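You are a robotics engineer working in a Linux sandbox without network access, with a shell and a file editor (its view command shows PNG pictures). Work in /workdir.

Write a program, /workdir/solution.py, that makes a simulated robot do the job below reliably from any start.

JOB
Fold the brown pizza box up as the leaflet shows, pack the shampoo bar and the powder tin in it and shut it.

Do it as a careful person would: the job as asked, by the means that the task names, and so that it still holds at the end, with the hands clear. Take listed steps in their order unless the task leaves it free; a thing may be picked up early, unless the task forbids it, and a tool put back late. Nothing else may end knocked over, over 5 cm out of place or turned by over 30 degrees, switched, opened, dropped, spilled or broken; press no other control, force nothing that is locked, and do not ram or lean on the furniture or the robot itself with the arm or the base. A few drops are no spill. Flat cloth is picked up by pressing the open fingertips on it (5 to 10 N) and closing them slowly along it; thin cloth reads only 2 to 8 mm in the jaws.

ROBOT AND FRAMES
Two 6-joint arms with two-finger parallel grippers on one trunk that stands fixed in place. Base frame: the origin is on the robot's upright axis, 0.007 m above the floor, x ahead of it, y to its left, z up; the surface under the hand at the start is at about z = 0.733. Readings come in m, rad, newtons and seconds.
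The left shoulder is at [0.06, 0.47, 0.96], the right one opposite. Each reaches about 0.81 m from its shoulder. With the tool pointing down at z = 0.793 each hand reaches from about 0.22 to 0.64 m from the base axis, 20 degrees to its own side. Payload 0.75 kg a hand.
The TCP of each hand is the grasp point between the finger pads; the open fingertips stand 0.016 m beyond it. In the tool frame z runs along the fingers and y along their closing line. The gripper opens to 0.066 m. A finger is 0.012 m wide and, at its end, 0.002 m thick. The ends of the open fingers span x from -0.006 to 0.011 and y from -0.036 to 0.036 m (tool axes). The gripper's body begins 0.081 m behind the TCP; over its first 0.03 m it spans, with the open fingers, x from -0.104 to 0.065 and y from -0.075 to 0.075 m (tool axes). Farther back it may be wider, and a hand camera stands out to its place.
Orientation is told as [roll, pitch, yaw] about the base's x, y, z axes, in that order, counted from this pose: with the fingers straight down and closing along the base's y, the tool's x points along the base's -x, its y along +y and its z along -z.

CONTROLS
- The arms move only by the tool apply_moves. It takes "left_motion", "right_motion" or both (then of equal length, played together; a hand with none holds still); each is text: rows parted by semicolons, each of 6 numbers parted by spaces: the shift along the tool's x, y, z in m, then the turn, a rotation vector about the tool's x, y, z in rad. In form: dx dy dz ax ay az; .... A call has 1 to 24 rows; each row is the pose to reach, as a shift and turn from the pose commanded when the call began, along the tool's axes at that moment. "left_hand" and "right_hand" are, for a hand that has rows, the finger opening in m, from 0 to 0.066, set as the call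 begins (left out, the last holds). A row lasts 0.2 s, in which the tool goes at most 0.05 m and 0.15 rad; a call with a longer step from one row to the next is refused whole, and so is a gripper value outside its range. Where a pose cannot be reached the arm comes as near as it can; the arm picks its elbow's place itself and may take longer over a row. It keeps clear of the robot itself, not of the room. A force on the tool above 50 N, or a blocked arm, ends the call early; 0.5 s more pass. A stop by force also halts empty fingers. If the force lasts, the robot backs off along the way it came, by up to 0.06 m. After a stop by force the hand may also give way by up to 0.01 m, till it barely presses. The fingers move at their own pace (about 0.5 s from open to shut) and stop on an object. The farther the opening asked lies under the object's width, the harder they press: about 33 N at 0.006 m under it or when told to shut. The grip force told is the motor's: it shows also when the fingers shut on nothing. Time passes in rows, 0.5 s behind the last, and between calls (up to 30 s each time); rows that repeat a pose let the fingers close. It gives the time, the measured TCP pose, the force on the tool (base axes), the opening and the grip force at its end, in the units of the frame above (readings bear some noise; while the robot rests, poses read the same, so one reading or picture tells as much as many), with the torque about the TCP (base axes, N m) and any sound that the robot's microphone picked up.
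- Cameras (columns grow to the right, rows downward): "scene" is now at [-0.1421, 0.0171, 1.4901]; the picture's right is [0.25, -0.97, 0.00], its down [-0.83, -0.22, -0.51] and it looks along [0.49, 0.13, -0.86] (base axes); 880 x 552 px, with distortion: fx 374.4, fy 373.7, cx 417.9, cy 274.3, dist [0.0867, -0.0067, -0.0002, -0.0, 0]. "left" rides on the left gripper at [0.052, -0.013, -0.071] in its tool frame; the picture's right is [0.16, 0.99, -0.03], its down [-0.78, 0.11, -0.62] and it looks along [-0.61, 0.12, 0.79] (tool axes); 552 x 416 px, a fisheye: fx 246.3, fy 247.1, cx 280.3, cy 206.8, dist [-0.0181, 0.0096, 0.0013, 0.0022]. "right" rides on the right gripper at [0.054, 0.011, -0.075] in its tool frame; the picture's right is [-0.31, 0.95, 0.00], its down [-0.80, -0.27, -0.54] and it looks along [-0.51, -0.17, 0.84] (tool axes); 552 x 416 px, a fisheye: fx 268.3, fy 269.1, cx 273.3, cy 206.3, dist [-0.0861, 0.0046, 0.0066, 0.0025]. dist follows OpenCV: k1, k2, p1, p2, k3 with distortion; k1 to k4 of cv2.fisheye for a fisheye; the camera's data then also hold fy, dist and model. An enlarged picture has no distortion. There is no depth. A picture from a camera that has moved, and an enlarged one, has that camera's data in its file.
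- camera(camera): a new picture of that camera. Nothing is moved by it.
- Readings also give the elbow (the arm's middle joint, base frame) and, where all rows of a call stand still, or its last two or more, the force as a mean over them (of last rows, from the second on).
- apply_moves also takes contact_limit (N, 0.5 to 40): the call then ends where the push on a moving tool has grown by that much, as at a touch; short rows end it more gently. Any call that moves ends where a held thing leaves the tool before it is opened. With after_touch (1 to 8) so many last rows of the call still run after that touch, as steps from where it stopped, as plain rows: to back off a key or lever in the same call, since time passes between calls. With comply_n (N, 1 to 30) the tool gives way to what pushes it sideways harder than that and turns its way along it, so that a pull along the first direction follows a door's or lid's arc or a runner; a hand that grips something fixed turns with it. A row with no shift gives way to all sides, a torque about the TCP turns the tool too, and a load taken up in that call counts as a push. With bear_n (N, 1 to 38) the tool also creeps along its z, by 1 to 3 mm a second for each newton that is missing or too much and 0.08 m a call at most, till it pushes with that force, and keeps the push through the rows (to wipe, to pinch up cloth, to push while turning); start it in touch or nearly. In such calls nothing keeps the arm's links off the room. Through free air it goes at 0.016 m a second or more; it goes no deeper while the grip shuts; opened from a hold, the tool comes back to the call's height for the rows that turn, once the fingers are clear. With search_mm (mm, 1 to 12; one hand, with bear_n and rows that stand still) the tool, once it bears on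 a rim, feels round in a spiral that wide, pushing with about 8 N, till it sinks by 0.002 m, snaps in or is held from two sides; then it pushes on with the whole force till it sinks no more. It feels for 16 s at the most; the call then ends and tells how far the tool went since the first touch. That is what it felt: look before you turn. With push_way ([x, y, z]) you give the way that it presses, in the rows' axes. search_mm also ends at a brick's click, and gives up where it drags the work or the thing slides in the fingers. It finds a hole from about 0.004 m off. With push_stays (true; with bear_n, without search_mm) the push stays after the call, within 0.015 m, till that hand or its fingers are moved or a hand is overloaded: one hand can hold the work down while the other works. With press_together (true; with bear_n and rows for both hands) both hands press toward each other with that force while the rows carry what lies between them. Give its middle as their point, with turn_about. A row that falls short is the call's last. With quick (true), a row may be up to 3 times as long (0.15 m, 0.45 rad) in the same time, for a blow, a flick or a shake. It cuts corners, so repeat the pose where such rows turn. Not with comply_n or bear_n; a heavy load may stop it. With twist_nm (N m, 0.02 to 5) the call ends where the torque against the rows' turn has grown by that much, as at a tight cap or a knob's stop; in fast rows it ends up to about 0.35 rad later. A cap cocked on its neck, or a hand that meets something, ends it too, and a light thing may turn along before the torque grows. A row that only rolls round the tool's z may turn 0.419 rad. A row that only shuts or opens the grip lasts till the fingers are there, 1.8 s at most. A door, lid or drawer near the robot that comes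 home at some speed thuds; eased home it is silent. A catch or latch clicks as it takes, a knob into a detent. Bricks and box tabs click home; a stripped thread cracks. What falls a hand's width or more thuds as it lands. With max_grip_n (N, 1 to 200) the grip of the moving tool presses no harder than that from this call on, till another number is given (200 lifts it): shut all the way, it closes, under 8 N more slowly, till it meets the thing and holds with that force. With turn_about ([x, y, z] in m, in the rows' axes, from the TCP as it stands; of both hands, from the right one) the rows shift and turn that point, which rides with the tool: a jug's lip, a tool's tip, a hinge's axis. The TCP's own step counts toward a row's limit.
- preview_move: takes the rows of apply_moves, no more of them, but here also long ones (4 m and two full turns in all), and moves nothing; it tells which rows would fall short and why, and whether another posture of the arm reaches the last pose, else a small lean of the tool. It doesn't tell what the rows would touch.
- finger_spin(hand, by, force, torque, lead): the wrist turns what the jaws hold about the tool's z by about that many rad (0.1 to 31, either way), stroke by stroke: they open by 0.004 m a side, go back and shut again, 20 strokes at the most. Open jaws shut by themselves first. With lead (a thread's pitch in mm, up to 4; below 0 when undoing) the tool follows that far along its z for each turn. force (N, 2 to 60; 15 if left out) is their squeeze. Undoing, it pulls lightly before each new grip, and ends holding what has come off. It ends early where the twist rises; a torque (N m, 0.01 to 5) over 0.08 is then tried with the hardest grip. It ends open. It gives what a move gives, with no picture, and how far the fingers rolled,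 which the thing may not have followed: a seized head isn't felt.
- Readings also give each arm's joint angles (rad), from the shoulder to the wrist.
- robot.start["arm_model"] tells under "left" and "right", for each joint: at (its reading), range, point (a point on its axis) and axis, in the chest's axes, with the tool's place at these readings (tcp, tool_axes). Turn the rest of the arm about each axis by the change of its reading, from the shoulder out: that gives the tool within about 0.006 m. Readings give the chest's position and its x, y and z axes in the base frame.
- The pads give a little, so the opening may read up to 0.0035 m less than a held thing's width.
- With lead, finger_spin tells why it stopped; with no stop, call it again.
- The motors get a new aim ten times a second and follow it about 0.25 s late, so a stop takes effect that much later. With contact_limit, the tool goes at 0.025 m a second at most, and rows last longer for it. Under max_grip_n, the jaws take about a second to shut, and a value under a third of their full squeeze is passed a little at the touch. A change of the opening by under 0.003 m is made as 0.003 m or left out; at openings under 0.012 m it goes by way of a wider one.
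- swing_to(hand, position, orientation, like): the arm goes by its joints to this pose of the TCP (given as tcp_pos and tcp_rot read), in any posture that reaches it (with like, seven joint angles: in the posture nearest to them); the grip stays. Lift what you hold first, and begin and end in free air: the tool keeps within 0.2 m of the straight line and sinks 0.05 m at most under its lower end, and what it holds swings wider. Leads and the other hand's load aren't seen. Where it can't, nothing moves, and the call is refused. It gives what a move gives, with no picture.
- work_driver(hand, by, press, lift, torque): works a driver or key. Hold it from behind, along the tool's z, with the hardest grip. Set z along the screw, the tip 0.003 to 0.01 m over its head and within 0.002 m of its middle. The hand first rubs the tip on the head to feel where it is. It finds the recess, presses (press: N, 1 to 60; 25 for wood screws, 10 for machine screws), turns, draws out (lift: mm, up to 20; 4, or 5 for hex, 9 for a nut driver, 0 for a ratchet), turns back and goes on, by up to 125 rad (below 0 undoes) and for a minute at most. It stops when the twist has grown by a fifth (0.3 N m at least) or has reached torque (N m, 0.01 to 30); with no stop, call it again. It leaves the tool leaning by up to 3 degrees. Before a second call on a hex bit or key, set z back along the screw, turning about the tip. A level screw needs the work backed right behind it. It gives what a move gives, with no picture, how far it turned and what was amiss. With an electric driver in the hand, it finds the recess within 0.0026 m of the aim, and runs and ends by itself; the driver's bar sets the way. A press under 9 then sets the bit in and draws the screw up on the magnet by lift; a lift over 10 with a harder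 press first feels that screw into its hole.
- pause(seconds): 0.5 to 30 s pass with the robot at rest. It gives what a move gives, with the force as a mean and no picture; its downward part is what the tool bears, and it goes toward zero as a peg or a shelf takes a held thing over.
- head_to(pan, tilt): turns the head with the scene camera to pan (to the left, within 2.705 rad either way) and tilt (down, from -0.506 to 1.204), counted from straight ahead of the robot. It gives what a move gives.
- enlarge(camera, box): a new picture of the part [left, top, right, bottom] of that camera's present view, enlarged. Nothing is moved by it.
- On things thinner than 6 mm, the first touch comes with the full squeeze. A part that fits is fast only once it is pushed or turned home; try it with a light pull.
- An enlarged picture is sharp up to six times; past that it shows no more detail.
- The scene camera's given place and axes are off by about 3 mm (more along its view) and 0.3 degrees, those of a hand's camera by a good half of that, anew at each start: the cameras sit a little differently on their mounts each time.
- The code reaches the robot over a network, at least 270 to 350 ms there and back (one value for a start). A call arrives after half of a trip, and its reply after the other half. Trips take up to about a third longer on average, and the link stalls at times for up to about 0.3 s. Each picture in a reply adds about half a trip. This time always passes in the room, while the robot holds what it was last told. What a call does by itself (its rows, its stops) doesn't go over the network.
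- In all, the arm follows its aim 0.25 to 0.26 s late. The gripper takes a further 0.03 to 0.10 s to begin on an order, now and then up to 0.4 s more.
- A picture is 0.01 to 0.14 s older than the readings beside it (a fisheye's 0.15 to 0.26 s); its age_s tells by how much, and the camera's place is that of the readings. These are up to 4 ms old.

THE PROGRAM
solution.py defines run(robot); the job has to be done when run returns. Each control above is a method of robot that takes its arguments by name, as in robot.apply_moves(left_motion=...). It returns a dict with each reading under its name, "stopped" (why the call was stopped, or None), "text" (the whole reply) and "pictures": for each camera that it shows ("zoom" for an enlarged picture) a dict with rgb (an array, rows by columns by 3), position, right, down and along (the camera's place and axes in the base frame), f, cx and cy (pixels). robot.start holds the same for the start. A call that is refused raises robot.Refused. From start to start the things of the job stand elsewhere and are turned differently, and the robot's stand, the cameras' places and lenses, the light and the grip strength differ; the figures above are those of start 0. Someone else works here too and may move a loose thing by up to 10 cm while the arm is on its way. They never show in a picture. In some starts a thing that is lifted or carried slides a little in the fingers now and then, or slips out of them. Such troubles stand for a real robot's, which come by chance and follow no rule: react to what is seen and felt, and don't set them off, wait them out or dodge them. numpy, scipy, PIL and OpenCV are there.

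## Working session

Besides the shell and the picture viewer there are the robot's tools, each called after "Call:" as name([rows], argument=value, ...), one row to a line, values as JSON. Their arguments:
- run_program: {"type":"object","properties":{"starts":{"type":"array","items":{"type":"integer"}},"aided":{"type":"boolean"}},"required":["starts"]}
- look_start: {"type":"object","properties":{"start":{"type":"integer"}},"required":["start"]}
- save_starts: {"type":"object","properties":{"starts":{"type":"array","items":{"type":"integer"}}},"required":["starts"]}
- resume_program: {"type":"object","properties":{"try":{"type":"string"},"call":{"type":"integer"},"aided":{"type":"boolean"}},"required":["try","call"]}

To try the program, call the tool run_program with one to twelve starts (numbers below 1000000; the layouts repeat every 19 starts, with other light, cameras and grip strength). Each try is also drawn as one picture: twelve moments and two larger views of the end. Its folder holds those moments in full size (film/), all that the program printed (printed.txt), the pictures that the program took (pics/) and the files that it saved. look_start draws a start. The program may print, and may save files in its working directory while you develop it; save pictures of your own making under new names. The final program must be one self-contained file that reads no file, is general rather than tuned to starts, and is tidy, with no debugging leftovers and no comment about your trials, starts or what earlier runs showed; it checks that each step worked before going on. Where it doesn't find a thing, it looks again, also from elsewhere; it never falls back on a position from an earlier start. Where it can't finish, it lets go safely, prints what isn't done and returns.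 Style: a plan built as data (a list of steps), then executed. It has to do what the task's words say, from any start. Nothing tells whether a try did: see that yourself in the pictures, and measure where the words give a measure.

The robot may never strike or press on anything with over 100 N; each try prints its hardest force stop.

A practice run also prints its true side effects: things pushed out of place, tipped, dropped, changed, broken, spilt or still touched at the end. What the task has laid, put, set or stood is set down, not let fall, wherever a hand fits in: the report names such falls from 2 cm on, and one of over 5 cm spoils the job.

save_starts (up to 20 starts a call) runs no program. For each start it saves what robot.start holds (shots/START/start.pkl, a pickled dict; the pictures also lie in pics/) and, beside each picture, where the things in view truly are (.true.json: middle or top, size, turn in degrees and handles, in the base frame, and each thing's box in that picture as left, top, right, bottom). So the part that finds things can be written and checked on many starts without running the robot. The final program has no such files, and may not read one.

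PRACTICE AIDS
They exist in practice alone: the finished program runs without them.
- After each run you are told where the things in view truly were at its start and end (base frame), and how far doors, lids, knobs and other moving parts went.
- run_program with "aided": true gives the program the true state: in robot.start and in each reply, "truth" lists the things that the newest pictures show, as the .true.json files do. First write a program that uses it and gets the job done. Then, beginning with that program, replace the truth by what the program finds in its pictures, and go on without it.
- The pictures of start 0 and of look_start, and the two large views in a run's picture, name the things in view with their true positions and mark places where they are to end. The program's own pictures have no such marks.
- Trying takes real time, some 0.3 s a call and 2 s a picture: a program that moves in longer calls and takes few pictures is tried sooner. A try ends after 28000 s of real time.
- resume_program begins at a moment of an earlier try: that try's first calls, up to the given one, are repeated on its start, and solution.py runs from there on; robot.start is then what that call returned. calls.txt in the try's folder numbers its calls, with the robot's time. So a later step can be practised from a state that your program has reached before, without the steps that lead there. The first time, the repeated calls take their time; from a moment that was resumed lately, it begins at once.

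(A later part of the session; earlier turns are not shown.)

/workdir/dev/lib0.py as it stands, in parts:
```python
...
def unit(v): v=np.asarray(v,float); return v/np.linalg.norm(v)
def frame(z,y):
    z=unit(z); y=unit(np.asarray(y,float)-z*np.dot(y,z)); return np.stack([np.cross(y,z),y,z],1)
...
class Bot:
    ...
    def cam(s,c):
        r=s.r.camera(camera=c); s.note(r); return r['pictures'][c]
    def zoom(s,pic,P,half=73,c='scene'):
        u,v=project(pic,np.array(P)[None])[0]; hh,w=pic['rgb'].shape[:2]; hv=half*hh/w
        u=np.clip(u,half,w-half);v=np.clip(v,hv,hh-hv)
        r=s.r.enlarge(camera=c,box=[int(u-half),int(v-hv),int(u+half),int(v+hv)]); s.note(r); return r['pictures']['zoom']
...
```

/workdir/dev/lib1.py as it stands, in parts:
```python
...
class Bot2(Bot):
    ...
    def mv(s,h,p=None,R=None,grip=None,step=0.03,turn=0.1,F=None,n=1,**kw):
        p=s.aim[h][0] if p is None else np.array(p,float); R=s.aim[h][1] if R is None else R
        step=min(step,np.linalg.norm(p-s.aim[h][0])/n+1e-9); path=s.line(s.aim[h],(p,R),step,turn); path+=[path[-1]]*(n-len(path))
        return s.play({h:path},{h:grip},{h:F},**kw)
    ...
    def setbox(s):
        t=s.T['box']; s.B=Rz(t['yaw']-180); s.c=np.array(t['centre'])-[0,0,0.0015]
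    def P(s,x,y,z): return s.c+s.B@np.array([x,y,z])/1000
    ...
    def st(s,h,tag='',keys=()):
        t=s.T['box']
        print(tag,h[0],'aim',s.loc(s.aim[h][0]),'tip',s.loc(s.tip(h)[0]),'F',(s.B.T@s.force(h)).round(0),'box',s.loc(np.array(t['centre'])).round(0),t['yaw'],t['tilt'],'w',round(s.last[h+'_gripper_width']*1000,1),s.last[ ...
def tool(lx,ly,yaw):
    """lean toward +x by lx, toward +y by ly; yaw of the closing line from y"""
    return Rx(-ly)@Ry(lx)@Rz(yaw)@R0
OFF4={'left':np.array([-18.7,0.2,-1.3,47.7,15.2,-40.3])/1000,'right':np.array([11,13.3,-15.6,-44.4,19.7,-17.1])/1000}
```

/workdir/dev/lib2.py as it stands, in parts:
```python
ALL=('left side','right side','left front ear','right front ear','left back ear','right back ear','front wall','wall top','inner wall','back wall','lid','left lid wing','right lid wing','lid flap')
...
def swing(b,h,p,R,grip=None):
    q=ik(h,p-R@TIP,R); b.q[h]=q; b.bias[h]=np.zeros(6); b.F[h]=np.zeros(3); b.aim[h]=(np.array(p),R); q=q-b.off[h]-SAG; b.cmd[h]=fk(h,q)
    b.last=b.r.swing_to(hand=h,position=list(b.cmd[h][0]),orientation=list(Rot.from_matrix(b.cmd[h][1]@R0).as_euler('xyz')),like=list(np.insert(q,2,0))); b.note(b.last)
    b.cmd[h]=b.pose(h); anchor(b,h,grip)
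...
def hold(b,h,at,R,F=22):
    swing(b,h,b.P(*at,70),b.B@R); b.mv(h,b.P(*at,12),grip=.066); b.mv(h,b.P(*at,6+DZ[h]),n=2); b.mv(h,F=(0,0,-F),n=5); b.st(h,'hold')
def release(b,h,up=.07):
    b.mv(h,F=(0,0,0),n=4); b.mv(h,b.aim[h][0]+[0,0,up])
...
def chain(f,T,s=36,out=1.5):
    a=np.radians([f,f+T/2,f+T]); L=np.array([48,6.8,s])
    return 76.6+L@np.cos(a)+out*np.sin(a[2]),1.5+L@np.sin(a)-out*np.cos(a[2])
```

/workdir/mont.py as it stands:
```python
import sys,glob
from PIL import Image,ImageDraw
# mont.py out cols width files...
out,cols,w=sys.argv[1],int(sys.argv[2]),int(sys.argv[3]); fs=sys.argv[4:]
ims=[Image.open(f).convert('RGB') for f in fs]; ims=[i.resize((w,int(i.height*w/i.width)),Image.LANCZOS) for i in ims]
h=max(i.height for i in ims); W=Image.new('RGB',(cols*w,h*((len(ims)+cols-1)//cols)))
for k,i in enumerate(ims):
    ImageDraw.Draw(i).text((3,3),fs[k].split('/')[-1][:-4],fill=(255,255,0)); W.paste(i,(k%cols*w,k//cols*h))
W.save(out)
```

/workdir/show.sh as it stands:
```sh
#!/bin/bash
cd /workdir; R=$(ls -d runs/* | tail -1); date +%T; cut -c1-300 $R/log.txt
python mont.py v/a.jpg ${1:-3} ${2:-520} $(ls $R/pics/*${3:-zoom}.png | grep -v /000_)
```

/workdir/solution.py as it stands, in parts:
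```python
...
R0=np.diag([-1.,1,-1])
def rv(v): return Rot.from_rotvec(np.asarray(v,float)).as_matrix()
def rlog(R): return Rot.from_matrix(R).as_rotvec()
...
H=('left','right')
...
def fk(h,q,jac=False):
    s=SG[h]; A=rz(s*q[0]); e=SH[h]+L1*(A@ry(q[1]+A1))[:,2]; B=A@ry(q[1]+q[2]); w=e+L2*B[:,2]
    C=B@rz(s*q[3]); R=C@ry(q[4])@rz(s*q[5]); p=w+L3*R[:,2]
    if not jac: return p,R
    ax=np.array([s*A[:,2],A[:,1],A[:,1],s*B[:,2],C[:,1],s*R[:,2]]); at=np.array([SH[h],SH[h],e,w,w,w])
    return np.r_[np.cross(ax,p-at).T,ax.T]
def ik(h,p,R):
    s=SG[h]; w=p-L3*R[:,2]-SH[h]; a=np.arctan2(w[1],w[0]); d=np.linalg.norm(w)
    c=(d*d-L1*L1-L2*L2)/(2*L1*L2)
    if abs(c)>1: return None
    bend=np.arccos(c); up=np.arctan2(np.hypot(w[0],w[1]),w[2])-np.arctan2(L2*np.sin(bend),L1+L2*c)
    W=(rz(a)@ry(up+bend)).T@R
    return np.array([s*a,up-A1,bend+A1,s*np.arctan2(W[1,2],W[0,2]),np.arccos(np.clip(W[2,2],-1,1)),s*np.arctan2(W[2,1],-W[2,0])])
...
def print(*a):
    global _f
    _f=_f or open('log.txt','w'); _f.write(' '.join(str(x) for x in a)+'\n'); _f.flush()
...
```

View /workdir/v/a.jpg

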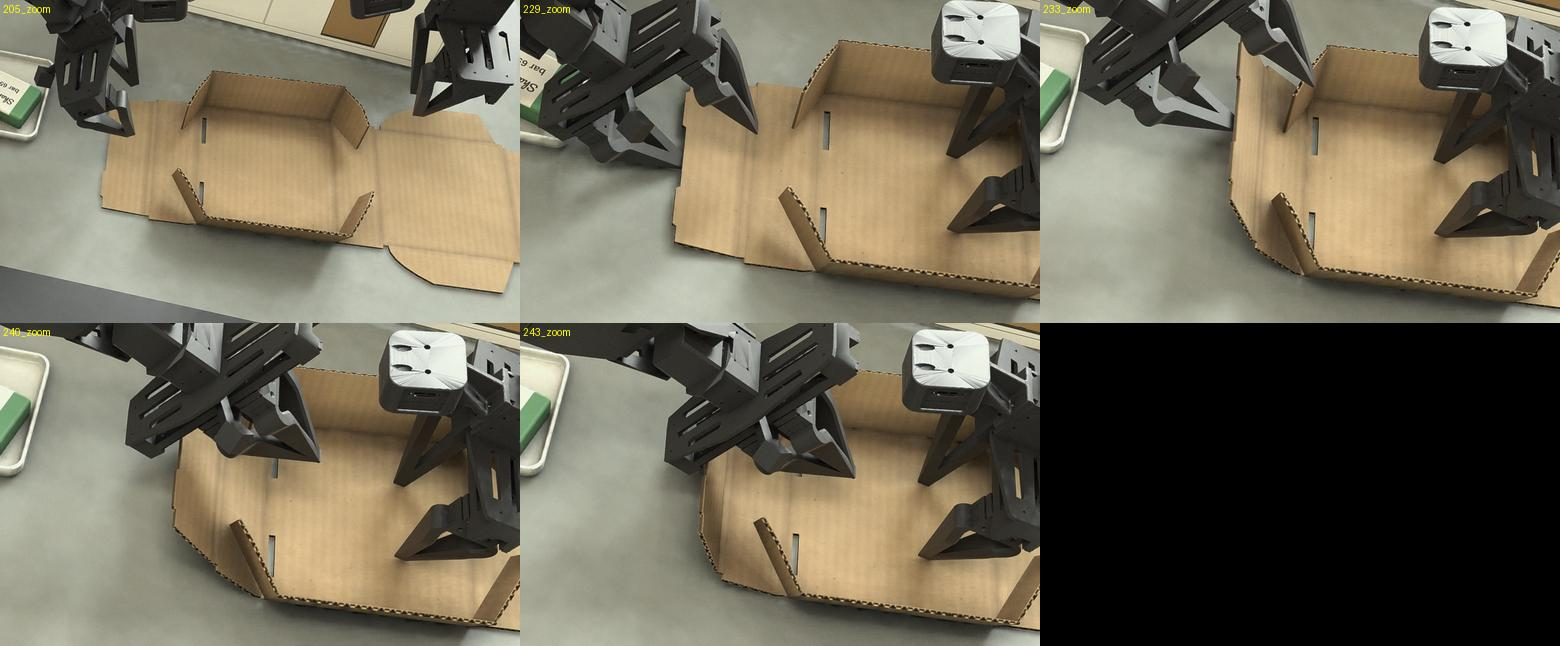

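```bash
cd /workdir && cat >> dev/lib2.py <<'E'
STATES={}
_play=Bot2.play
def play(s,*a,**k):
    ok=_play(s,*a,**k); STATES[s.last['time_s']]=pickle.dumps({k:getattr(s,k) for k in('cmd','F','q','bias','aim','B','c','T')}); pickle.dump(STATES,open('state.pkl','wb')); return ok
Bot2.play=play
def begin(robot):
    b=Bot2(robot,OFF4); b.__dict__.update(pickle.loads(STATE) if STATE else {}); b.sc=b.cam('scene')
    if not STATE: b.setbox()
    return b
E
cat > mk.sh <<'E'
cd /workdir; cat dev/lib0.py dev/lib1.py dev/lib2.py dev/$1.py > solution.py
python - $2 $3 <<'P'
import sys,pickle,glob
s=None
if len(sys.argv)>2:
    d=glob.glob('runs/'+sys.argv[1]+'*')[0]; t=[float(l.split()[1]) for l in open(d+'/calls.txt') if l.split()[0]==sys.argv[2]][0]
    S=pickle.load(open(d+'/state.pkl','rb')); s=S[max(k for k in S if k<=t+.01)]
open('solution.py','a').write('STATE=%r\n'%s)
P
E
cat > dev/e12.py <<'E'
def run(robot):
    b=begin(robot); P=b.P; h='right'; l='left'; K=ALL[:4]+ALL[6:9]
    hold(b,h,(0,-5),tool(0,-22,90),15); b.setbox()
    def low(y,z,w,lean=42):
        R=tool(0,lean,0); return P(*(np.array([-10,y,z])-R[:,1]*w/2)),b.B@R
    w=34
    swing(b,l,*low(190,50,w),grip=w/1000)
    b.mv(l,*low(190,8,w)); b.mv(l,*low(186,1,w),F=(0,0,-2),n=3); b.mv(l,*low(166,1,w),step=.004); b.st(l,'under',K)
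    b.mv(l,*low(*chain(15,18,32,3),w),F=(0,0,0),step=.006); b.st(l,15,K)
    for f,T,s in((28,22,30),(45,22,26),(65,22,25),(80,22,26),(90,25,27),(90,45,28),(90,60,29),(90,75,30),(90,90,30),(90,105,30)):
        b.mv(l,*low(*chain(f,T,s),w,50),step=.008); b.st(l,(f,T),K)
        if T in(25,60,90,105): b.zoom(b.sc,P(0,50,40),73)
E
./mk.sh e12; grep swing runs/017_start4/calls.txt | tail -4
```

```text
166 461.0 s swing_to
168 465.4 s swing_to
177 486.1 s swing_to
182 493.8 s swing_to
```

Call:
resume_program(try="017_start4", call=176, aided=true)

```text
start 4: the program ran to its end; ended at 520 s after 26 calls; force stops 0; side effects: trial box is still touched; trial box inner is still touched; picture: runs/018_start4/film.png
truly, at the start (base frame, m): brown pizza box middle [0.344, -0.149, 0.746], turned 175.0 degrees; shampoo bar middle [0.433, 0.139, 0.759], turned 73.0 degrees; brown pizza box inside top [0.344, -0.151, 0.748], turned 175.0 degrees; powder tin middle [0.422, 0.228, 0.759], turned 35.0 degrees; brown pizza box right side middle [0.239, -0.14, 0.746], turned to -0.0 degrees (shut 90.0, open 0.0); brown pizza box front wall middle [0.353, -0.049, 0.746], turned to -0.0 degrees (shut 90.0, open 0.0); brown pizza box inner wall middle [0.358, 0.005, 0.746], turned to 0.0 degrees (shut 90.0, open 0.0); brown pizza box back wall middle [0.335, -0.25, 0.746], turned to -0.0 degrees (shut 90.0, open 0.0); brown pizza box right front ear middle [0.248, -0.038, 0.746], turned to -0.0 degrees (shut 90.0, open 0.0); brown pizza box wall top middle [0.356, -0.022, 0.746], turned to -0.0 degrees (shut 90.0, open 0.0); brown pizza box left side middle [0.449, -0.159, 0.746], turned to -0.0 degrees (shut 90.0, open 0.0); brown pizza box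 right back ear middle [0.23, -0.24, 0.746], turned to 0.0 degrees (shut 90.0, open 0.0); brown pizza box left front ear middle [0.458, -0.057, 0.746], turned to -0.0 degrees (shut 90.0, open 0.0); brown pizza box left back ear middle [0.44, -0.259, 0.746], turned to 0.0 degrees (shut 90.0, open 0.0); goods tray middle [0.444, 0.186, 0.751], turned 0.0 degrees; brown pizza box lid middle [0.326, -0.345, 0.746], turned to 0.0 degrees (shut 90.0, open 0.0)
truly, at the end (base frame, m): brown pizza box middle [0.413, -0.174, 0.746], turned -175.0 degrees; shampoo bar middle [0.433, 0.139, 0.759], turned 73.0 degrees; brown pizza box inside top [0.413, -0.176, 0.748], turned -175.0 degrees; powder tin middle [0.422, 0.228, 0.759], turned 35.0 degrees; brown pizza box inner wall middle [0.41, -0.136, 0.808], turned to 19.1 degrees (shut 90.0, open 0.0); brown pizza box wall top middle [0.408, -0.112, 0.795], turned to 29.8 degrees (shut 90.0, open 0.0); brown pizza box front wall middle [0.407, -0.104, 0.77], turned to 104.7 degrees (shut 90.0, open 0.0); brown pizza box left front ear middle [0.481, -0.114, 0.778], turned to 130.7 degrees (shut 90.0, open 0.0); brown pizza box right front ear middle [0.336, -0.127, 0.778], turned to 130.8 degrees (shut 90.0, open 0.0); brown pizza box right side middle [0.321, -0.182, 0.768], turned to 62.4 degrees (shut 90.0, open 0.0); brown pizza box left side middle [0.505, -0.166, 0.768], turned to 62.5 degrees (shut 90.0, open 0.0); brown pizza box back wall middle [0.422, -0.275, 0.746], turned to 0.0 degrees (shut 90.0, open 0.0); brown pizza box right back ear middle [0.35, -0.263, 0.779], turned to 67.6 degrees (shut 90.0, open 0.0); brown pizza box left back ear middle [0.491, -0.252, 0.779], turned to 65.5 degrees (shut 90.0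, open 0.0); brown pizza box lid middle [0.43, -0.37, 0.746], turned to -0.0 degrees (shut 90.0, open 0.0); brown pizza box right lid wing middle [0.336, -0.381, 0.747], turned to 0.4 degrees (shut 90.0, open 0.0)
truly, parts that move: brown pizza box right side turns from 90 (shut) to 0 (open) degrees: -0 at the start, -0 to 68.6 on the way, 62.4 at the end; brown pizza box front wall turns from 90 (shut) to 0 (open) degrees: -0 at the start, -0.9 to 104.7 on the way, 104.7 at the end; brown pizza box inner wall turns from 90 (shut) to 0 (open) degrees: 0 at the start, 0 to 21.9 on the way, 19.1 at the end; brown pizza box back wall turns from 90 (shut) to 0 (open) degrees: -0 at the start, -0 to 0.1 on the way, 0 at the end; brown pizza box right front ear turns from 90 (shut) to 0 (open) degrees: -0 at the start, -0 to 130.8 on the way, 130.8 at the end; brown pizza box wall top turns from 90 (shut) to 0 (open) degrees: -0 at the start, -0.2 to 29.8 on the way, 29.8 at the end; brown pizza box left side turns from 90 (shut) to 0 (open) degrees: -0 at the start, -0 to 75.3 on the way, 62.5 at the end; brown pizza box right back ear turns from 90 (shut) to 0 (open) degrees: 0 at the start, 0 to 67.6 on the way, 67.6 at the end
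```

```bash
cd /workdir && ./show.sh 3 520
```

```text
09:07:56
anchor r 488.6 [ 1.3 -3.5  6.4]
hold r aim [-0.  -5.   4.7] tip [-0.6 -4.   4.5] F [ 3.  1. 15.] box [0. 0. 2.] -175.0 0 w 65.8 0.0 []
anchor l 496.3 [-1.3 -2.7 -1. ]
under l aim [-10.  153.4  12.4] tip [ -2.1 158.5  12.8] F [-5. 10.  8.] box [0. 0. 2.] -175.0 0 w 33.9 0.1 [75.2, 68.6, 64.9, 56.5, 1.5, 0.4, 6.0]
15 l aim [-10. 145.  43.] tip [ -5.8 149.1  37.4] F [ 0.  2. -7.] box [0. 0. 2.] -175.0 0 w 34.2 0.7 [75.2, 68.6, 64.9, 56.5, 12.2, 5.6, 10.9]
(28, 22) l aim [-10.  133.8  63.4] tip [ -5.2 138.2  57.7] F [ 5. -5. -5.] box [0. 0. 2.] -175.0 0 w 34.5 0.9 [75.2, 68.6, 64.9, 56.5, 22.6, 8.8, 14.2]
(45, 22) l aim [-10.  115.   77.4] tip [ -3.2 120.5  74.2] F [-6.  9.  2.] box [0. 0. 2.] -175.0 0 w 34.3 1.0 [72.4, 64.4, 67.1, 60.1, 40.0, 8.5, 13.7]
(65, 22) l aim [-10.   90.4  89.5] tip [-2.5 96.4 86.2] F [-4.  9.  2.] box [0. 0. 2.] -175.0 0 w 34.3 0.5 [68.4, 61.3, 76.1, 72.8, 60.1, 8.0, 13.1]
(80, 22) l aim [-10.   70.   94.3] tip [-3.3 75.4 91.7] F [-5. 11.  2.] box [0. 0. 2.] -175.0 0 w 34.2 0.3 [68.4, 61.3, 83.9, 82.5, 76.7, 7.3, 12.5]
(90, 25) l aim [-10.   54.1  94.3] tip [-3.2 59.4 92.3] F [-4. 11.  2.] box [0. 0. 2.] -175.0 0 w 34.2 0.7 [68.4, 61.3, 89.8, 90.8, 88.4, 7.1, 12.4]
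(90, 45) l aim [-10.   44.3  89.7] tip [-1.4 50.2 88.8] F [-5. 12.  4.] box [0. 0. 2.] -175.0 0 w 34.0 0.1 [68.4, 61.6, 105.9, 102.3, 96.0, 7.1, 12.4]
(90, 60) l aim [-10.   37.9  84.2] tip [-1.4 42.5 86. ] F [-6. 14.  5.] box [0. 0. 2.] -175.0 0 w 34.0 0.1 [67.7, 61.8, 118.5, 110.3, 99.3, 12.0, 16.1]
(90, 75) l aim [-10.   32.9  77.1] tip [-0.2 36.4 82.2] F [-6. 15.  8.] box [ 1. -2.  2.] -175.0 0 w 31.9 0.1 [65.5, 61.8, 122.4, 116.5, 101.1, 17.8, 19.1]
(90, 90) l aim [-10.   30.9  68.8] tip [-0.2 32.5 79.2] F [-5. 14.  9.] box [ 1. -2.  2.] -175.0 0 w 31.9 0.0 [63.7, 61.8, 124.9, 123.1, 102.4, 25.1, 19.1]
(90, 105) l aim [-10.   30.9  60.3] tip [-0.3 28.7 76.6] F [-4.  7. 10.] box [ 1. -2.  2.] -175.0 0 w 32.4 0.1 [62.5, 62.4, 130.6, 130.6, 104.7, 29.7, 19.1]
```

View /workdir/v/a.jpg

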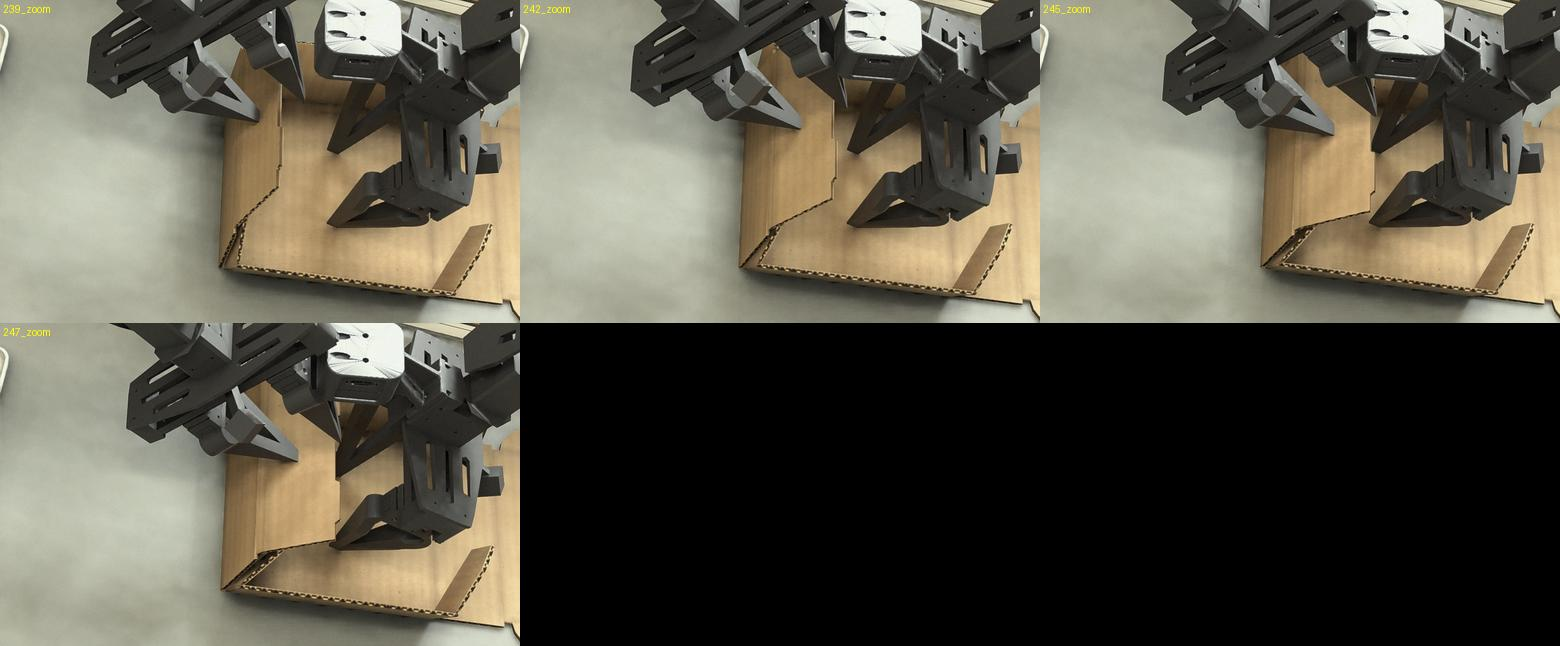

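```bash
cd /workdir && cat > dev/e13.py <<'E'
def run(robot):
    b=begin(robot); P=b.P; h='right'; l='left'; K=ALL[:4]+ALL[6:9]
    robot.pause(seconds=5)
    b.mv(l,b.aim[l][0]+b.B@[0,.05,-.005],step=.01); b.mv(l,b.aim[l][0]+b.B@[0,.06,0],step=.02); b.st(l,'left off',K)
    release(b,h); b.setbox()
    at=lambda x,z:(P(81.5+x,-35,z),b.B@tool(0,-25,-90))
    swing(b,h,*at(10,75),grip=.055); b.mv(h,*at(10,14)); b.mv(h,*at(0,14),grip=0,max_grip_n=20,n=7); b.mv(h,F=(0,0,-8),max_grip_n=200,grip=0,n=3); b.st(h,'gripped',K); b.setbox()
    def two(p,n,toward):
        p,n=np.array(p,float),np.array(n,float); y=unit(n-p); z=unit(toward); z=z-y*(y@z)
        return P(*(p+y*30)),b.B@frame(z,y)
    t0=(.4,-.75,-.55); t1=(.35,-.65,-.65)
    def stage(f,T,x,toward,s=24):
        y,z=chain(f,T,s); return two((x,y,z),(x-45,y-14,z-37),toward)
    p,R=stage(60,15,-62,t0); swing(b,l,p+b.B@[-.01,.05,.03],R,grip=.06); b.mv(l,p+b.B@[0,.035,-.003]); 
    for f in(60,75,88): b.mv(l,*stage(f,18,-62,t0),step=.008); b.st(l,f,K)
    b.zoom(b.sc,P(0,50,40),73)
    b.mv(l,*stage(89,20,-32,t0),step=.006); b.st(l,'side',K)
    for T in(35,50,65,80,92,104):
        y,z=chain(91,T,24); n=np.array([-77,52,38-T/20]); x=n[0]+np.sqrt(3600-(y-n[1])**2-(z-n[2])**2)
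        b.mv(l,*two((x,y,z),n,t1),step=.004,turn=.04); b.st(l,T,K)
        if T in(50,104): b.zoom(b.sc,P(0,50,40),73)
E
sed -n 185,200p runs/018_start4/calls.txt
```

```text
185 497.7 s apply_moves
186 499.1 s apply_moves
187 501.3 s apply_moves
188 503.3 s apply_moves
189 504.8 s apply_moves
190 506.2 s apply_moves
191 508.0 s apply_moves
192 509.5 s apply_moves
193 510.7 s apply_moves
194 511.1 s enlarge
195 512.6 s apply_moves
196 513.9 s apply_moves
197 514.2 s enlarge
198 515.6 s apply_moves
199 517.0 s apply_moves
200 517.3 s enlarge
```

```bash
cd /workdir && sed -i 's/b.B@frame(z,y)/b.B@frame(z,-y)/' dev/e13.py && ./mk.sh e13 018 193
```

```text
(no output)
```

Call:
resume_program(try="018_start4", call=193, aided=true)

```text
start 4: the program crashed; ended at 535 s after 12 calls; force stops 0; side effects: trial box left side is still touched; picture: runs/019_start4/film.png
truly, at the start (base frame, m): brown pizza box middle [0.344, -0.149, 0.746], turned 175.0 degrees; shampoo bar middle [0.433, 0.139, 0.759], turned 73.0 degrees; brown pizza box inside top [0.344, -0.151, 0.748], turned 175.0 degrees; powder tin middle [0.422, 0.228, 0.759], turned 35.0 degrees; brown pizza box right side middle [0.239, -0.14, 0.746], turned to -0.0 degrees (shut 90.0, open 0.0); brown pizza box front wall middle [0.353, -0.049, 0.746], turned to -0.0 degrees (shut 90.0, open 0.0); brown pizza box inner wall middle [0.358, 0.005, 0.746], turned to 0.0 degrees (shut 90.0, open 0.0); brown pizza box back wall middle [0.335, -0.25, 0.746], turned to -0.0 degrees (shut 90.0, open 0.0); brown pizza box right front ear middle [0.248, -0.038, 0.746], turned to -0.0 degrees (shut 90.0, open 0.0); brown pizza box wall top middle [0.356, -0.022, 0.746], turned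 to -0.0 degrees (shut 90.0, open 0.0); brown pizza box left side middle [0.449, -0.159, 0.746], turned to -0.0 degrees (shut 90.0, open 0.0); brown pizza box right back ear middle [0.23, -0.24, 0.746], turned to 0.0 degrees (shut 90.0, open 0.0); brown pizza box left front ear middle [0.458, -0.057, 0.746], turned to -0.0 degrees (shut 90.0, open 0.0); brown pizza box left back ear middle [0.44, -0.259, 0.746], turned to 0.0 degrees (shut 90.0, open 0.0); goods tray middle [0.444, 0.186, 0.751], turned 0.0 degrees; brown pizza box lid middle [0.326, -0.345, 0.746], turned to 0.0 degrees (shut 90.0, open 0.0)
truly, at the end (base frame, m): brown pizza box middle [0.413, -0.171, 0.746], turned -175.0 degrees; shampoo bar middle [0.433, 0.139, 0.759], turned 73.0 degrees; brown pizza box inside top [0.413, -0.173, 0.748], turned -175.0 degrees; powder tin middle [0.422, 0.228, 0.759], turned 35.0 degrees; brown pizza box left side middle [0.495, -0.164, 0.771], turned to 89.3 degrees (shut 90.0, open 0.0); brown pizza box left back ear middle [0.478, -0.25, 0.771], turned to 65.5 degrees (shut 90.0, open 0.0); brown pizza box inner wall middle [0.401, -0.042, 0.804], turned to 7.3 degrees (shut 90.0, open 0.0); brown pizza box wall top middle [0.403, -0.059, 0.783], turned to 1.4 degrees (shut 90.0, open 0.0); brown pizza box back wall middle [0.423, -0.272, 0.746], turned to 0.0 degrees (shut 90.0, open 0.0); brown pizza box front wall middle [0.404, -0.078, 0.763], turned to 44.8 degrees (shut 90.0, open 0.0); brown pizza box left front ear middle [0.458, -0.092, 0.771], turned to 86.1 degrees (shut 90.0, open 0.0); brown pizza box right front ear middle [0.335, -0.091, 0.78], turned to 61.8 degrees (shut 90.0, open 0.0); brown pizza box right back ear middle [0.35,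 -0.261, 0.779], turned to 67.5 degrees (shut 90.0, open 0.0); brown pizza box left lid wing middle [0.527, -0.361, 0.746], turned to 0.2 degrees (shut 90.0, open 0.0); brown pizza box lid middle [0.432, -0.367, 0.746], turned to -0.0 degrees (shut 90.0, open 0.0); brown pizza box right side middle [0.32, -0.18, 0.768], turned to 61.3 degrees (shut 90.0, open 0.0)
truly, parts that move: brown pizza box right side turns from 90 (shut) to 0 (open) degrees: -0 at the start, -0 to 68.6 on the way, 61.3 at the end; brown pizza box front wall turns from 90 (shut) to 0 (open) degrees: -0 at the start, -0.1 to 88.7 on the way, 44.8 at the end; brown pizza box inner wall turns from 90 (shut) to 0 (open) degrees: 0 at the start, 0 to 14.2 on the way, 7.3 at the end; brown pizza box back wall turns from 90 (shut) to 0 (open) degrees: -0 at the start, -0.2 to -0 on the way, 0 at the end; brown pizza box right front ear turns from 90 (shut) to 0 (open) degrees: -0 at the start, -0 to 91.1 on the way, 61.8 at the end; brown pizza box wall top turns from 90 (shut) to 0 (open) degrees: -0 at the start, -0.2 to 8.8 on the way, 1.4 at the end; brown pizza box left side turns from 90 (shut) to 0 (open) degrees: -0 at the start, -0 to 89.3 on the way, 89.3 at the end; brown pizza box right back ear turns from 90 (shut) to 0 (open) degrees: 0 at the start, 0 to 67.6 on the way, 67.5 at the end
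Traceback (most recent call last):
  File "solution.py", line 309, in run
    p,R=stage(60,15,-62,t0); swing(b,l,p+b.B@[-.01,.05,.03],R,grip=.06); b.mv(l,p+b.B@[0,.035,-.003]);
                             ~~~~~^^^^^^^^^^^^^^^^^^^^^^^^^^^^^^^^^^^^^
  File "solution.py", line 176, in swing
    b.last=b.r.swing_to(hand=h,position=list(b.cmd[h][0]),orientation=list(Rot.from_matrix(b.cmd[h][1]@R0).as_euler('xyz')),like=list(np.insert(q,2,0))); b.note(b.last)
           ~~~~~~~~~~~~^^^^^^^^^^^^^^^^^^^^^^^^^^^^^^^^^^^^^^^^^^^^^^^^^^^^^^^^^^^^^^^^^^^^^^^^^^^^^^^^^^^^^^^^^^^^^^^^^^^^^^^^^^^^^^^^^^^^^^^^^^^^^^^^^
Refused: it found no way there; nothing moved
```

```bash
cd /workdir && ./show.sh 3 520
```

```text
09:11:30
left off l aim [-10.  164.1  89.3] tip [ -5.6 165.   89.3] F [ 6. -7. -4.] box [0. 0. 2.] -175.0 0 w 34.0 0.0 [68.4, 61.3, 69.3, 64.5, 48.2, 1.4, 7.3]
anchor r 529.2 [ 2.3 -2.7 -0. ]
gripped r aim [ 81.5 -35.   14. ] tip [ 82.5 -33.8  13.7] F [ 0. -1. 11.] box [1. 1. 2.] -175.0 0 w 1.9 23.2 [89.3, 61.3, 86.1, 61.8, 44.8, 1.4, 7.3]ls: cannot access 'runs/019_start4/pics/*zoom.png': No such file or directory
Traceback (most recent call last):
  File "/workdir/mont.py", line 6, in <module>
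    h=max(i.height for i in ims); W=Image.new('RGB',(cols*w,h*((len(ims)+cols-1)//cols)))
ValueError: max() iterable argument is empty
```

View /workdir/v/a.jpg

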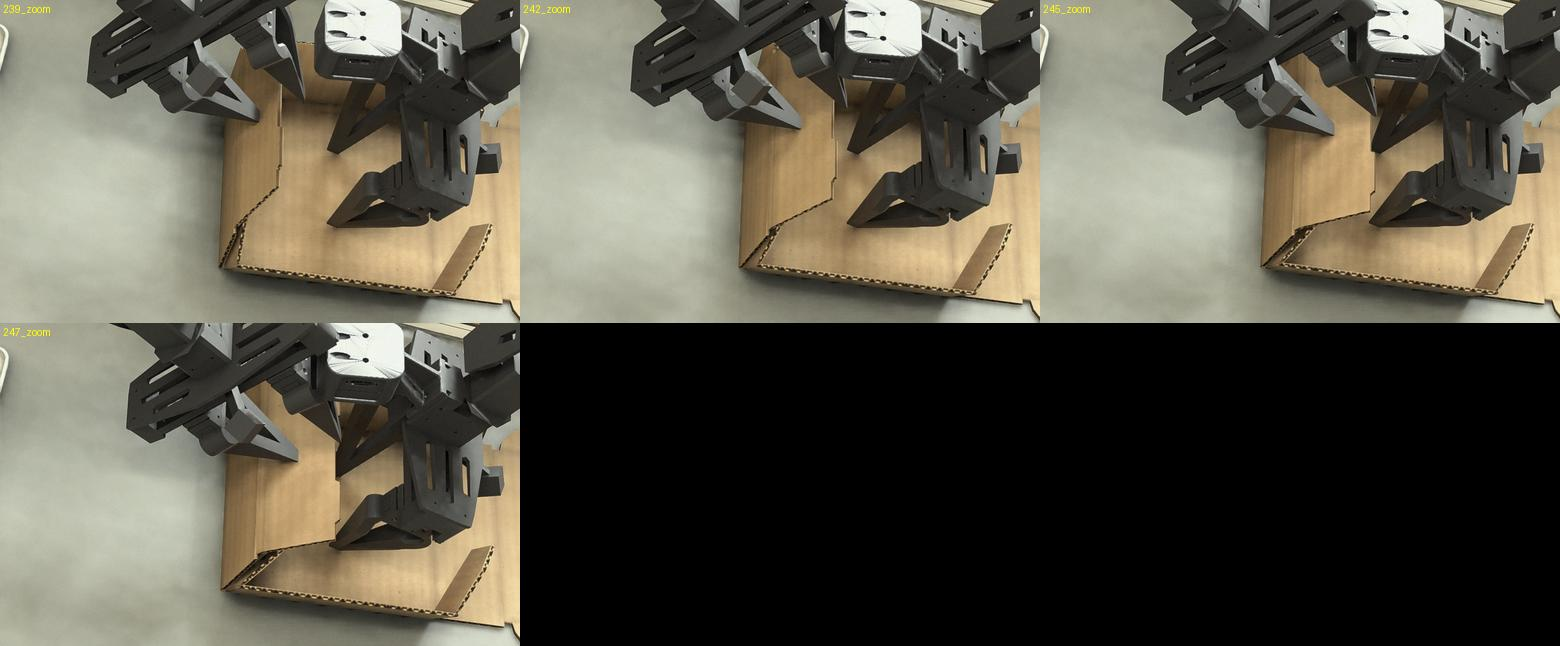

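```bash
cd /workdir && cat > dev/dry.py <<'E'
import sys,builtins,os
sys.path.insert(0,'/workdir'); os.makedirs('/tmp/dry',exist_ok=True)
G={}; exec(open('/workdir/solution.py').read(),G); globals().update({k:v for k,v in G.items() if k not in('print','__builtins__')}); os.chdir('/tmp/dry')
LO=np.array([-3.054,-1.815,.035,-3.054,-1.83,-3.054]);HI=np.array([3.054,1.2217,3.106,3.054,2.199,3.054])
BOX=np.array([[[-33,-78,-112],[33,78,-81]],[[38,-26,-88],[66,26,-60]],[[-104,-22,-150],[-40,22,-105]],[[-33,-40,-200],[33,40,-112]]])/1000
g=np.stack(np.meshgrid(*[np.linspace(0,1,5)]*3),-1).reshape(-1,3); PTS=np.concatenate([a+(c-a)*g for a,c in BOX])
class Fake:
    def __init__(s):
        st=pickle.loads(STATE); s.c=dict(st['cmd']); s.T=list(st['T'].values()); s.w={h:.066 for h in H}; s.n=0
        s.pic=pickle.load(open('/workdir/shots/4/start.pkl','rb'))['pictures']; s.start=s.out()
    def out(s):
        r=dict(stopped=None,text='time_s',time_s=s.n,truth=s.T,pictures=dict(s.pic,zoom=s.pic['scene'])); s.n+=1
        for h in H:
            p,R=fk(h,ik(h,*s.c[h])+SAG); r.update({h+'_tcp_pos':p,h+'_tcp_rot':Rot.from_matrix(R@R0).as_euler('xyz'),h+'_contact_force':[0,0,0],h+'_moment':[0,0,0],h+'_gripper_width':s.w[h],h+'_gripper_force':0})
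        return r
    def check(s,h):
        p,R=s.c[h]; q=ik(h,p,R); X=PTS@R.T+p; o=s.c[H[h=='left']]; Y=(X-o[0])@o[1]
        m=dict(joint=min((q-LO).min(),(HI-q).min())/10,table=X[:,2].min()-.745,plate=np.maximum(X[:,0]-.175,X[:,2]-.833).min(),hand=min(np.linalg.norm(np.maximum(0,np.maximum(a-Y,Y-c)),axis=1).min() for a,c in BOX))
        bad={k:round(v,3) for k,v in m.items() if v<.012}
        if bad and getattr(s,'said',None)!=s.n: s.said=s.n; print('call',s.n,h,bad,q.round(2))
    def apply_moves(s,**k):
        for h in H:
            if h+'_hand' in k: s.w[h]=k[h+'_hand']
            if h+'_motion' in k:
                p,R=s.c[h]
                for r in k[h+'_motion'].split(';'):
                    r=np.array(r.split(),float); n=(p+R@r[:3],R@rv(r[3:]))
                    if np.linalg.norm(n[0]-s.c[h][0])>.05 or np.linalg.norm(rlog(n[1].T@s.c[h][1]))>.15: print('call',s.n,'LONG ROW')
                    s.c[h]=n; s.check(h)
        return s.out()
    def swing_to(s,hand,position,orientation,like): s.c[hand]=(np.array(position),Rot.from_euler('xyz',orientation).as_matrix()@R0); s.check(hand); return s.out()
    def __getattr__(s,n):
        if n=='said': raise AttributeError
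        return lambda **k:s.out()
run(Fake()); print('dry ok')
E
python dev/dry.py
```

```text
call 12 left {'plate': np.float64(-0.011)} [ 1.3   0.58  2.   -2.47  0.65  2.04]
call 13 left {'plate': np.float64(-0.0)} [ 1.28  0.53  2.03 -2.48  0.64  2.02]
call 14 left {'plate': np.float64(-0.01)} [ 1.28  0.64  1.96 -2.5   0.66  2.06]
call 15 left {'plate': np.float64(-0.014)} [ 1.28  0.71  1.88 -2.5   0.65  2.05]
call 16 left {'plate': np.float64(-0.011)} [ 1.3   0.76  1.73 -2.38  0.58  1.92]
call 17 left {'plate': np.float64(-0.006)} [ 1.31  0.79  1.64 -2.3   0.55  1.83]
call 19 left {'plate': np.float64(0.001)} [ 1.29  0.82  1.58 -2.26  0.52  1.79]
dry ok
```

```bash
cd /workdir && python - <<'E'
import sys; sys.path.insert(0,'dev')
from lib0 import *
for run,hh in(('018_start4','left'),('016_start4','right')):
    R=[r for r in pickle.load(open(f'runs/{run}/rec.pkl','rb')) if r[0]==hh]; q0=R[0][2]
    for h,qc,q,F,M in (R[:11] if hh=='left' else R[-20:]):
        print(h[0],'dq',((q-q0)*1000).round(),'err',((qc-q)*1000).round(),'tau/kp',(-fk(h,q,True).T@np.r_[F,M]/[43,265,227,78,37,10.4]*1000).round()); q0=q
E
```

```text
l dq [0. 0. 0. 0. 0. 0.] err [-4.  1. -1.  8. 11. -6.] tau/kp [-17.   1.  -7.   3. -22.   3.]
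l dq [  -2.   95.   -2.  175.  -23. -212.] err [-2.  2. -6. -8. -3. 15.] tau/kp [-21.   2.  -5.   2. -20.  -1.]
l dq [ -1.  22. -18.  13.   3. -14.] err [  5.   9.  -3. -11. -13.  19.] tau/kp [ -6.  11.  -8.   3. -36.  -7.]
l dq [  8.  37. -85. -96.   1. 135.] err [ 23.   9.   2.   4. -16.   4.] tau/kp [  9.   8.  -8.   4. -29.   0.]
l dq [  18.  -42.  -26. -132.   21.  157.] err [ 16. -32.  -1.  -1.  -7.  12.] tau/kp [ 16. -15. -11.   7.   1.   3.]
l dq [ -13.  -18.   38.  320.   15. -310.] err [  5. -31.  14.  20.  -6.  -7.] tau/kp [24. -7.  3. -1. 29. -1.]
l dq [ 21.   2. -70. -99.  -6. 146.] err [19.  2. -8. -5. -2. 12.] tau/kp [-12.  -1. -12.   7. -28.   3.]
l dq [  27.   33. -115. -138.   12.  171.] err [21.  1. -9. -7. -7. 19.] tau/kp [  4.   1. -10.   5. -27.  -0.]
l dq [  24.   42. -105. -101.   12.  126.] err [ 20.   3. -10. -10.  -7.  24.] tau/kp [ -1.   0. -11.   5. -33.   2.]
l dq [ 16.  45. -92. -76.  16.  96.] err [ 20.   3.  -7.  -4. -11.  19.] tau/kp [ 12.  -1. -11.   6. -31.   1.]
l dq [  8.  36. -61. -43.   6.  58.] err [ 21.   5.  -5.   5. -11.   5.] tau/kp [  6.   3.  -9.   4. -38.   1.]
r dq [-201. -151.  285.    3. -134. -225.] err [ -1.  -3.   8.  -2. -10.   6.] tau/kp [ -2.  -1.  -9.  -0. -40. -11.]
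r dq [   1.   95.   19.   -2. -127.   -1.] err [-1.  1. 16.  1. -9.  7.] tau/kp [ 5.  3.  3. -0.  2. -7.]
r dq [  1. -26.  54.   2. -32.   3.] err [ 10. -25.  15.  -1.  -4.  17.] tau/kp [ 3.  6. 11. -1. 35.  8.]
r dq [ 24. -40.  76.  -7. -30. 549.] err [  8. -30.  18.   6.  -8.  13.] tau/kp [ 1.  4. 12.  1. 39.  9.]
r dq [ 33. -22.  39.   4. -19. 550.] err [ 10. -27.  16.   2.  -7.  23.] tau/kp [ 7.  6. 12.  2. 38. 12.]
r dq [ 41.   6. -15.  -2.  11. 570.] err [ 8. -1.  3.  4. -9. 15.] tau/kp [ -4.  -2. -11.   0. -45.   6.]
r dq [ 36.  42. -80.  -3.  36. 702.] err [ 7.  0. -2.  6. -3. 11.] tau/kp [  3.  -2.  -7.   1. -29.   9.]
r dq [ -55.  -50.   98.    5.  -52. -983.] err [ -2. -25.  12.   2.  -2.   4.] tau/kp [-14.  -3.   7.  -3.  39.  -7.]
r dq [-2. -3.  1.  1.  0. -5.] err [  0. -22.  11.   1.  -2.   9.] tau/kp [-4. -2.  5. -2. 28. -6.]
r dq [  -1. -124.  -45.   -1.  169.    1.] err [  1. -27.   4.   2.  -2.   8.] tau/kp [-10.  -5.  -2.  -2.   6.  -6.]
r dq [  265.   668. -1198.     1.   538.  2109.] err [  3. -25.  -6.   1.   9.  -1.] tau/kp [ 8.  2.  6.  2. 48.  9.]
r dq [   2.   30.  131.    0. -158.    4.] err [  1.   1. -12.   1.  12.  -4.] tau/kp [ -7.  -7. -13.  -1. -71.   8.]
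r dq [ 13. -73. 145.   2. -78.  14.] err [  5. -25.  -8.  -1.  15.  -2.] tau/kp [ 5. -4. -1.  1. 14.  8.]
r dq [  14. -101.  199.   -1.  -99. -508.] err [  4. -31.   2.   0.  12. -16.] tau/kp [ 14.   9.  17.   1.  73. -12.]
r dq [  -2.  -84.  167.   -2.  -81. -525.] err [ -8. -32.   6.   2.   8. -18.] tau/kp [  1.  10.  18.  -3.  69. -16.]
r dq [ -19.  -62.  121.    3.  -62. -543.] err [ -8. -29.   1.  -1.  11. -18.] tau/kp [  6.  -2.  12.  -2.  65. -11.]
r dq [ -39.  -27.   54.   -2.  -26. -699.] err [ -9. -29.   1.   2.  11. -23.] tau/kp [  6.   0.  11.  -1.  54. -10.]
r dq [ 51.  47. -99.  -2.  49. 968.] err [  2.   2. -18.   4.  16.  -2.] tau/kp [ 14.  -7. -14.   3. -52.   7.]
r dq [ 0.  1. -7.  5.  7.  2.] err [  2.   1. -11.  -1.  10.  -3.] tau/kp [ -0.  -2. -11.   1. -52.   4.]
r dq [ -1. -94. -49.  -1. 147.   1.] err [  3. -29. -13.  -0.  13.  -4.] tau/kp [ 7. -7. -3.  1.  4. -0.]
```

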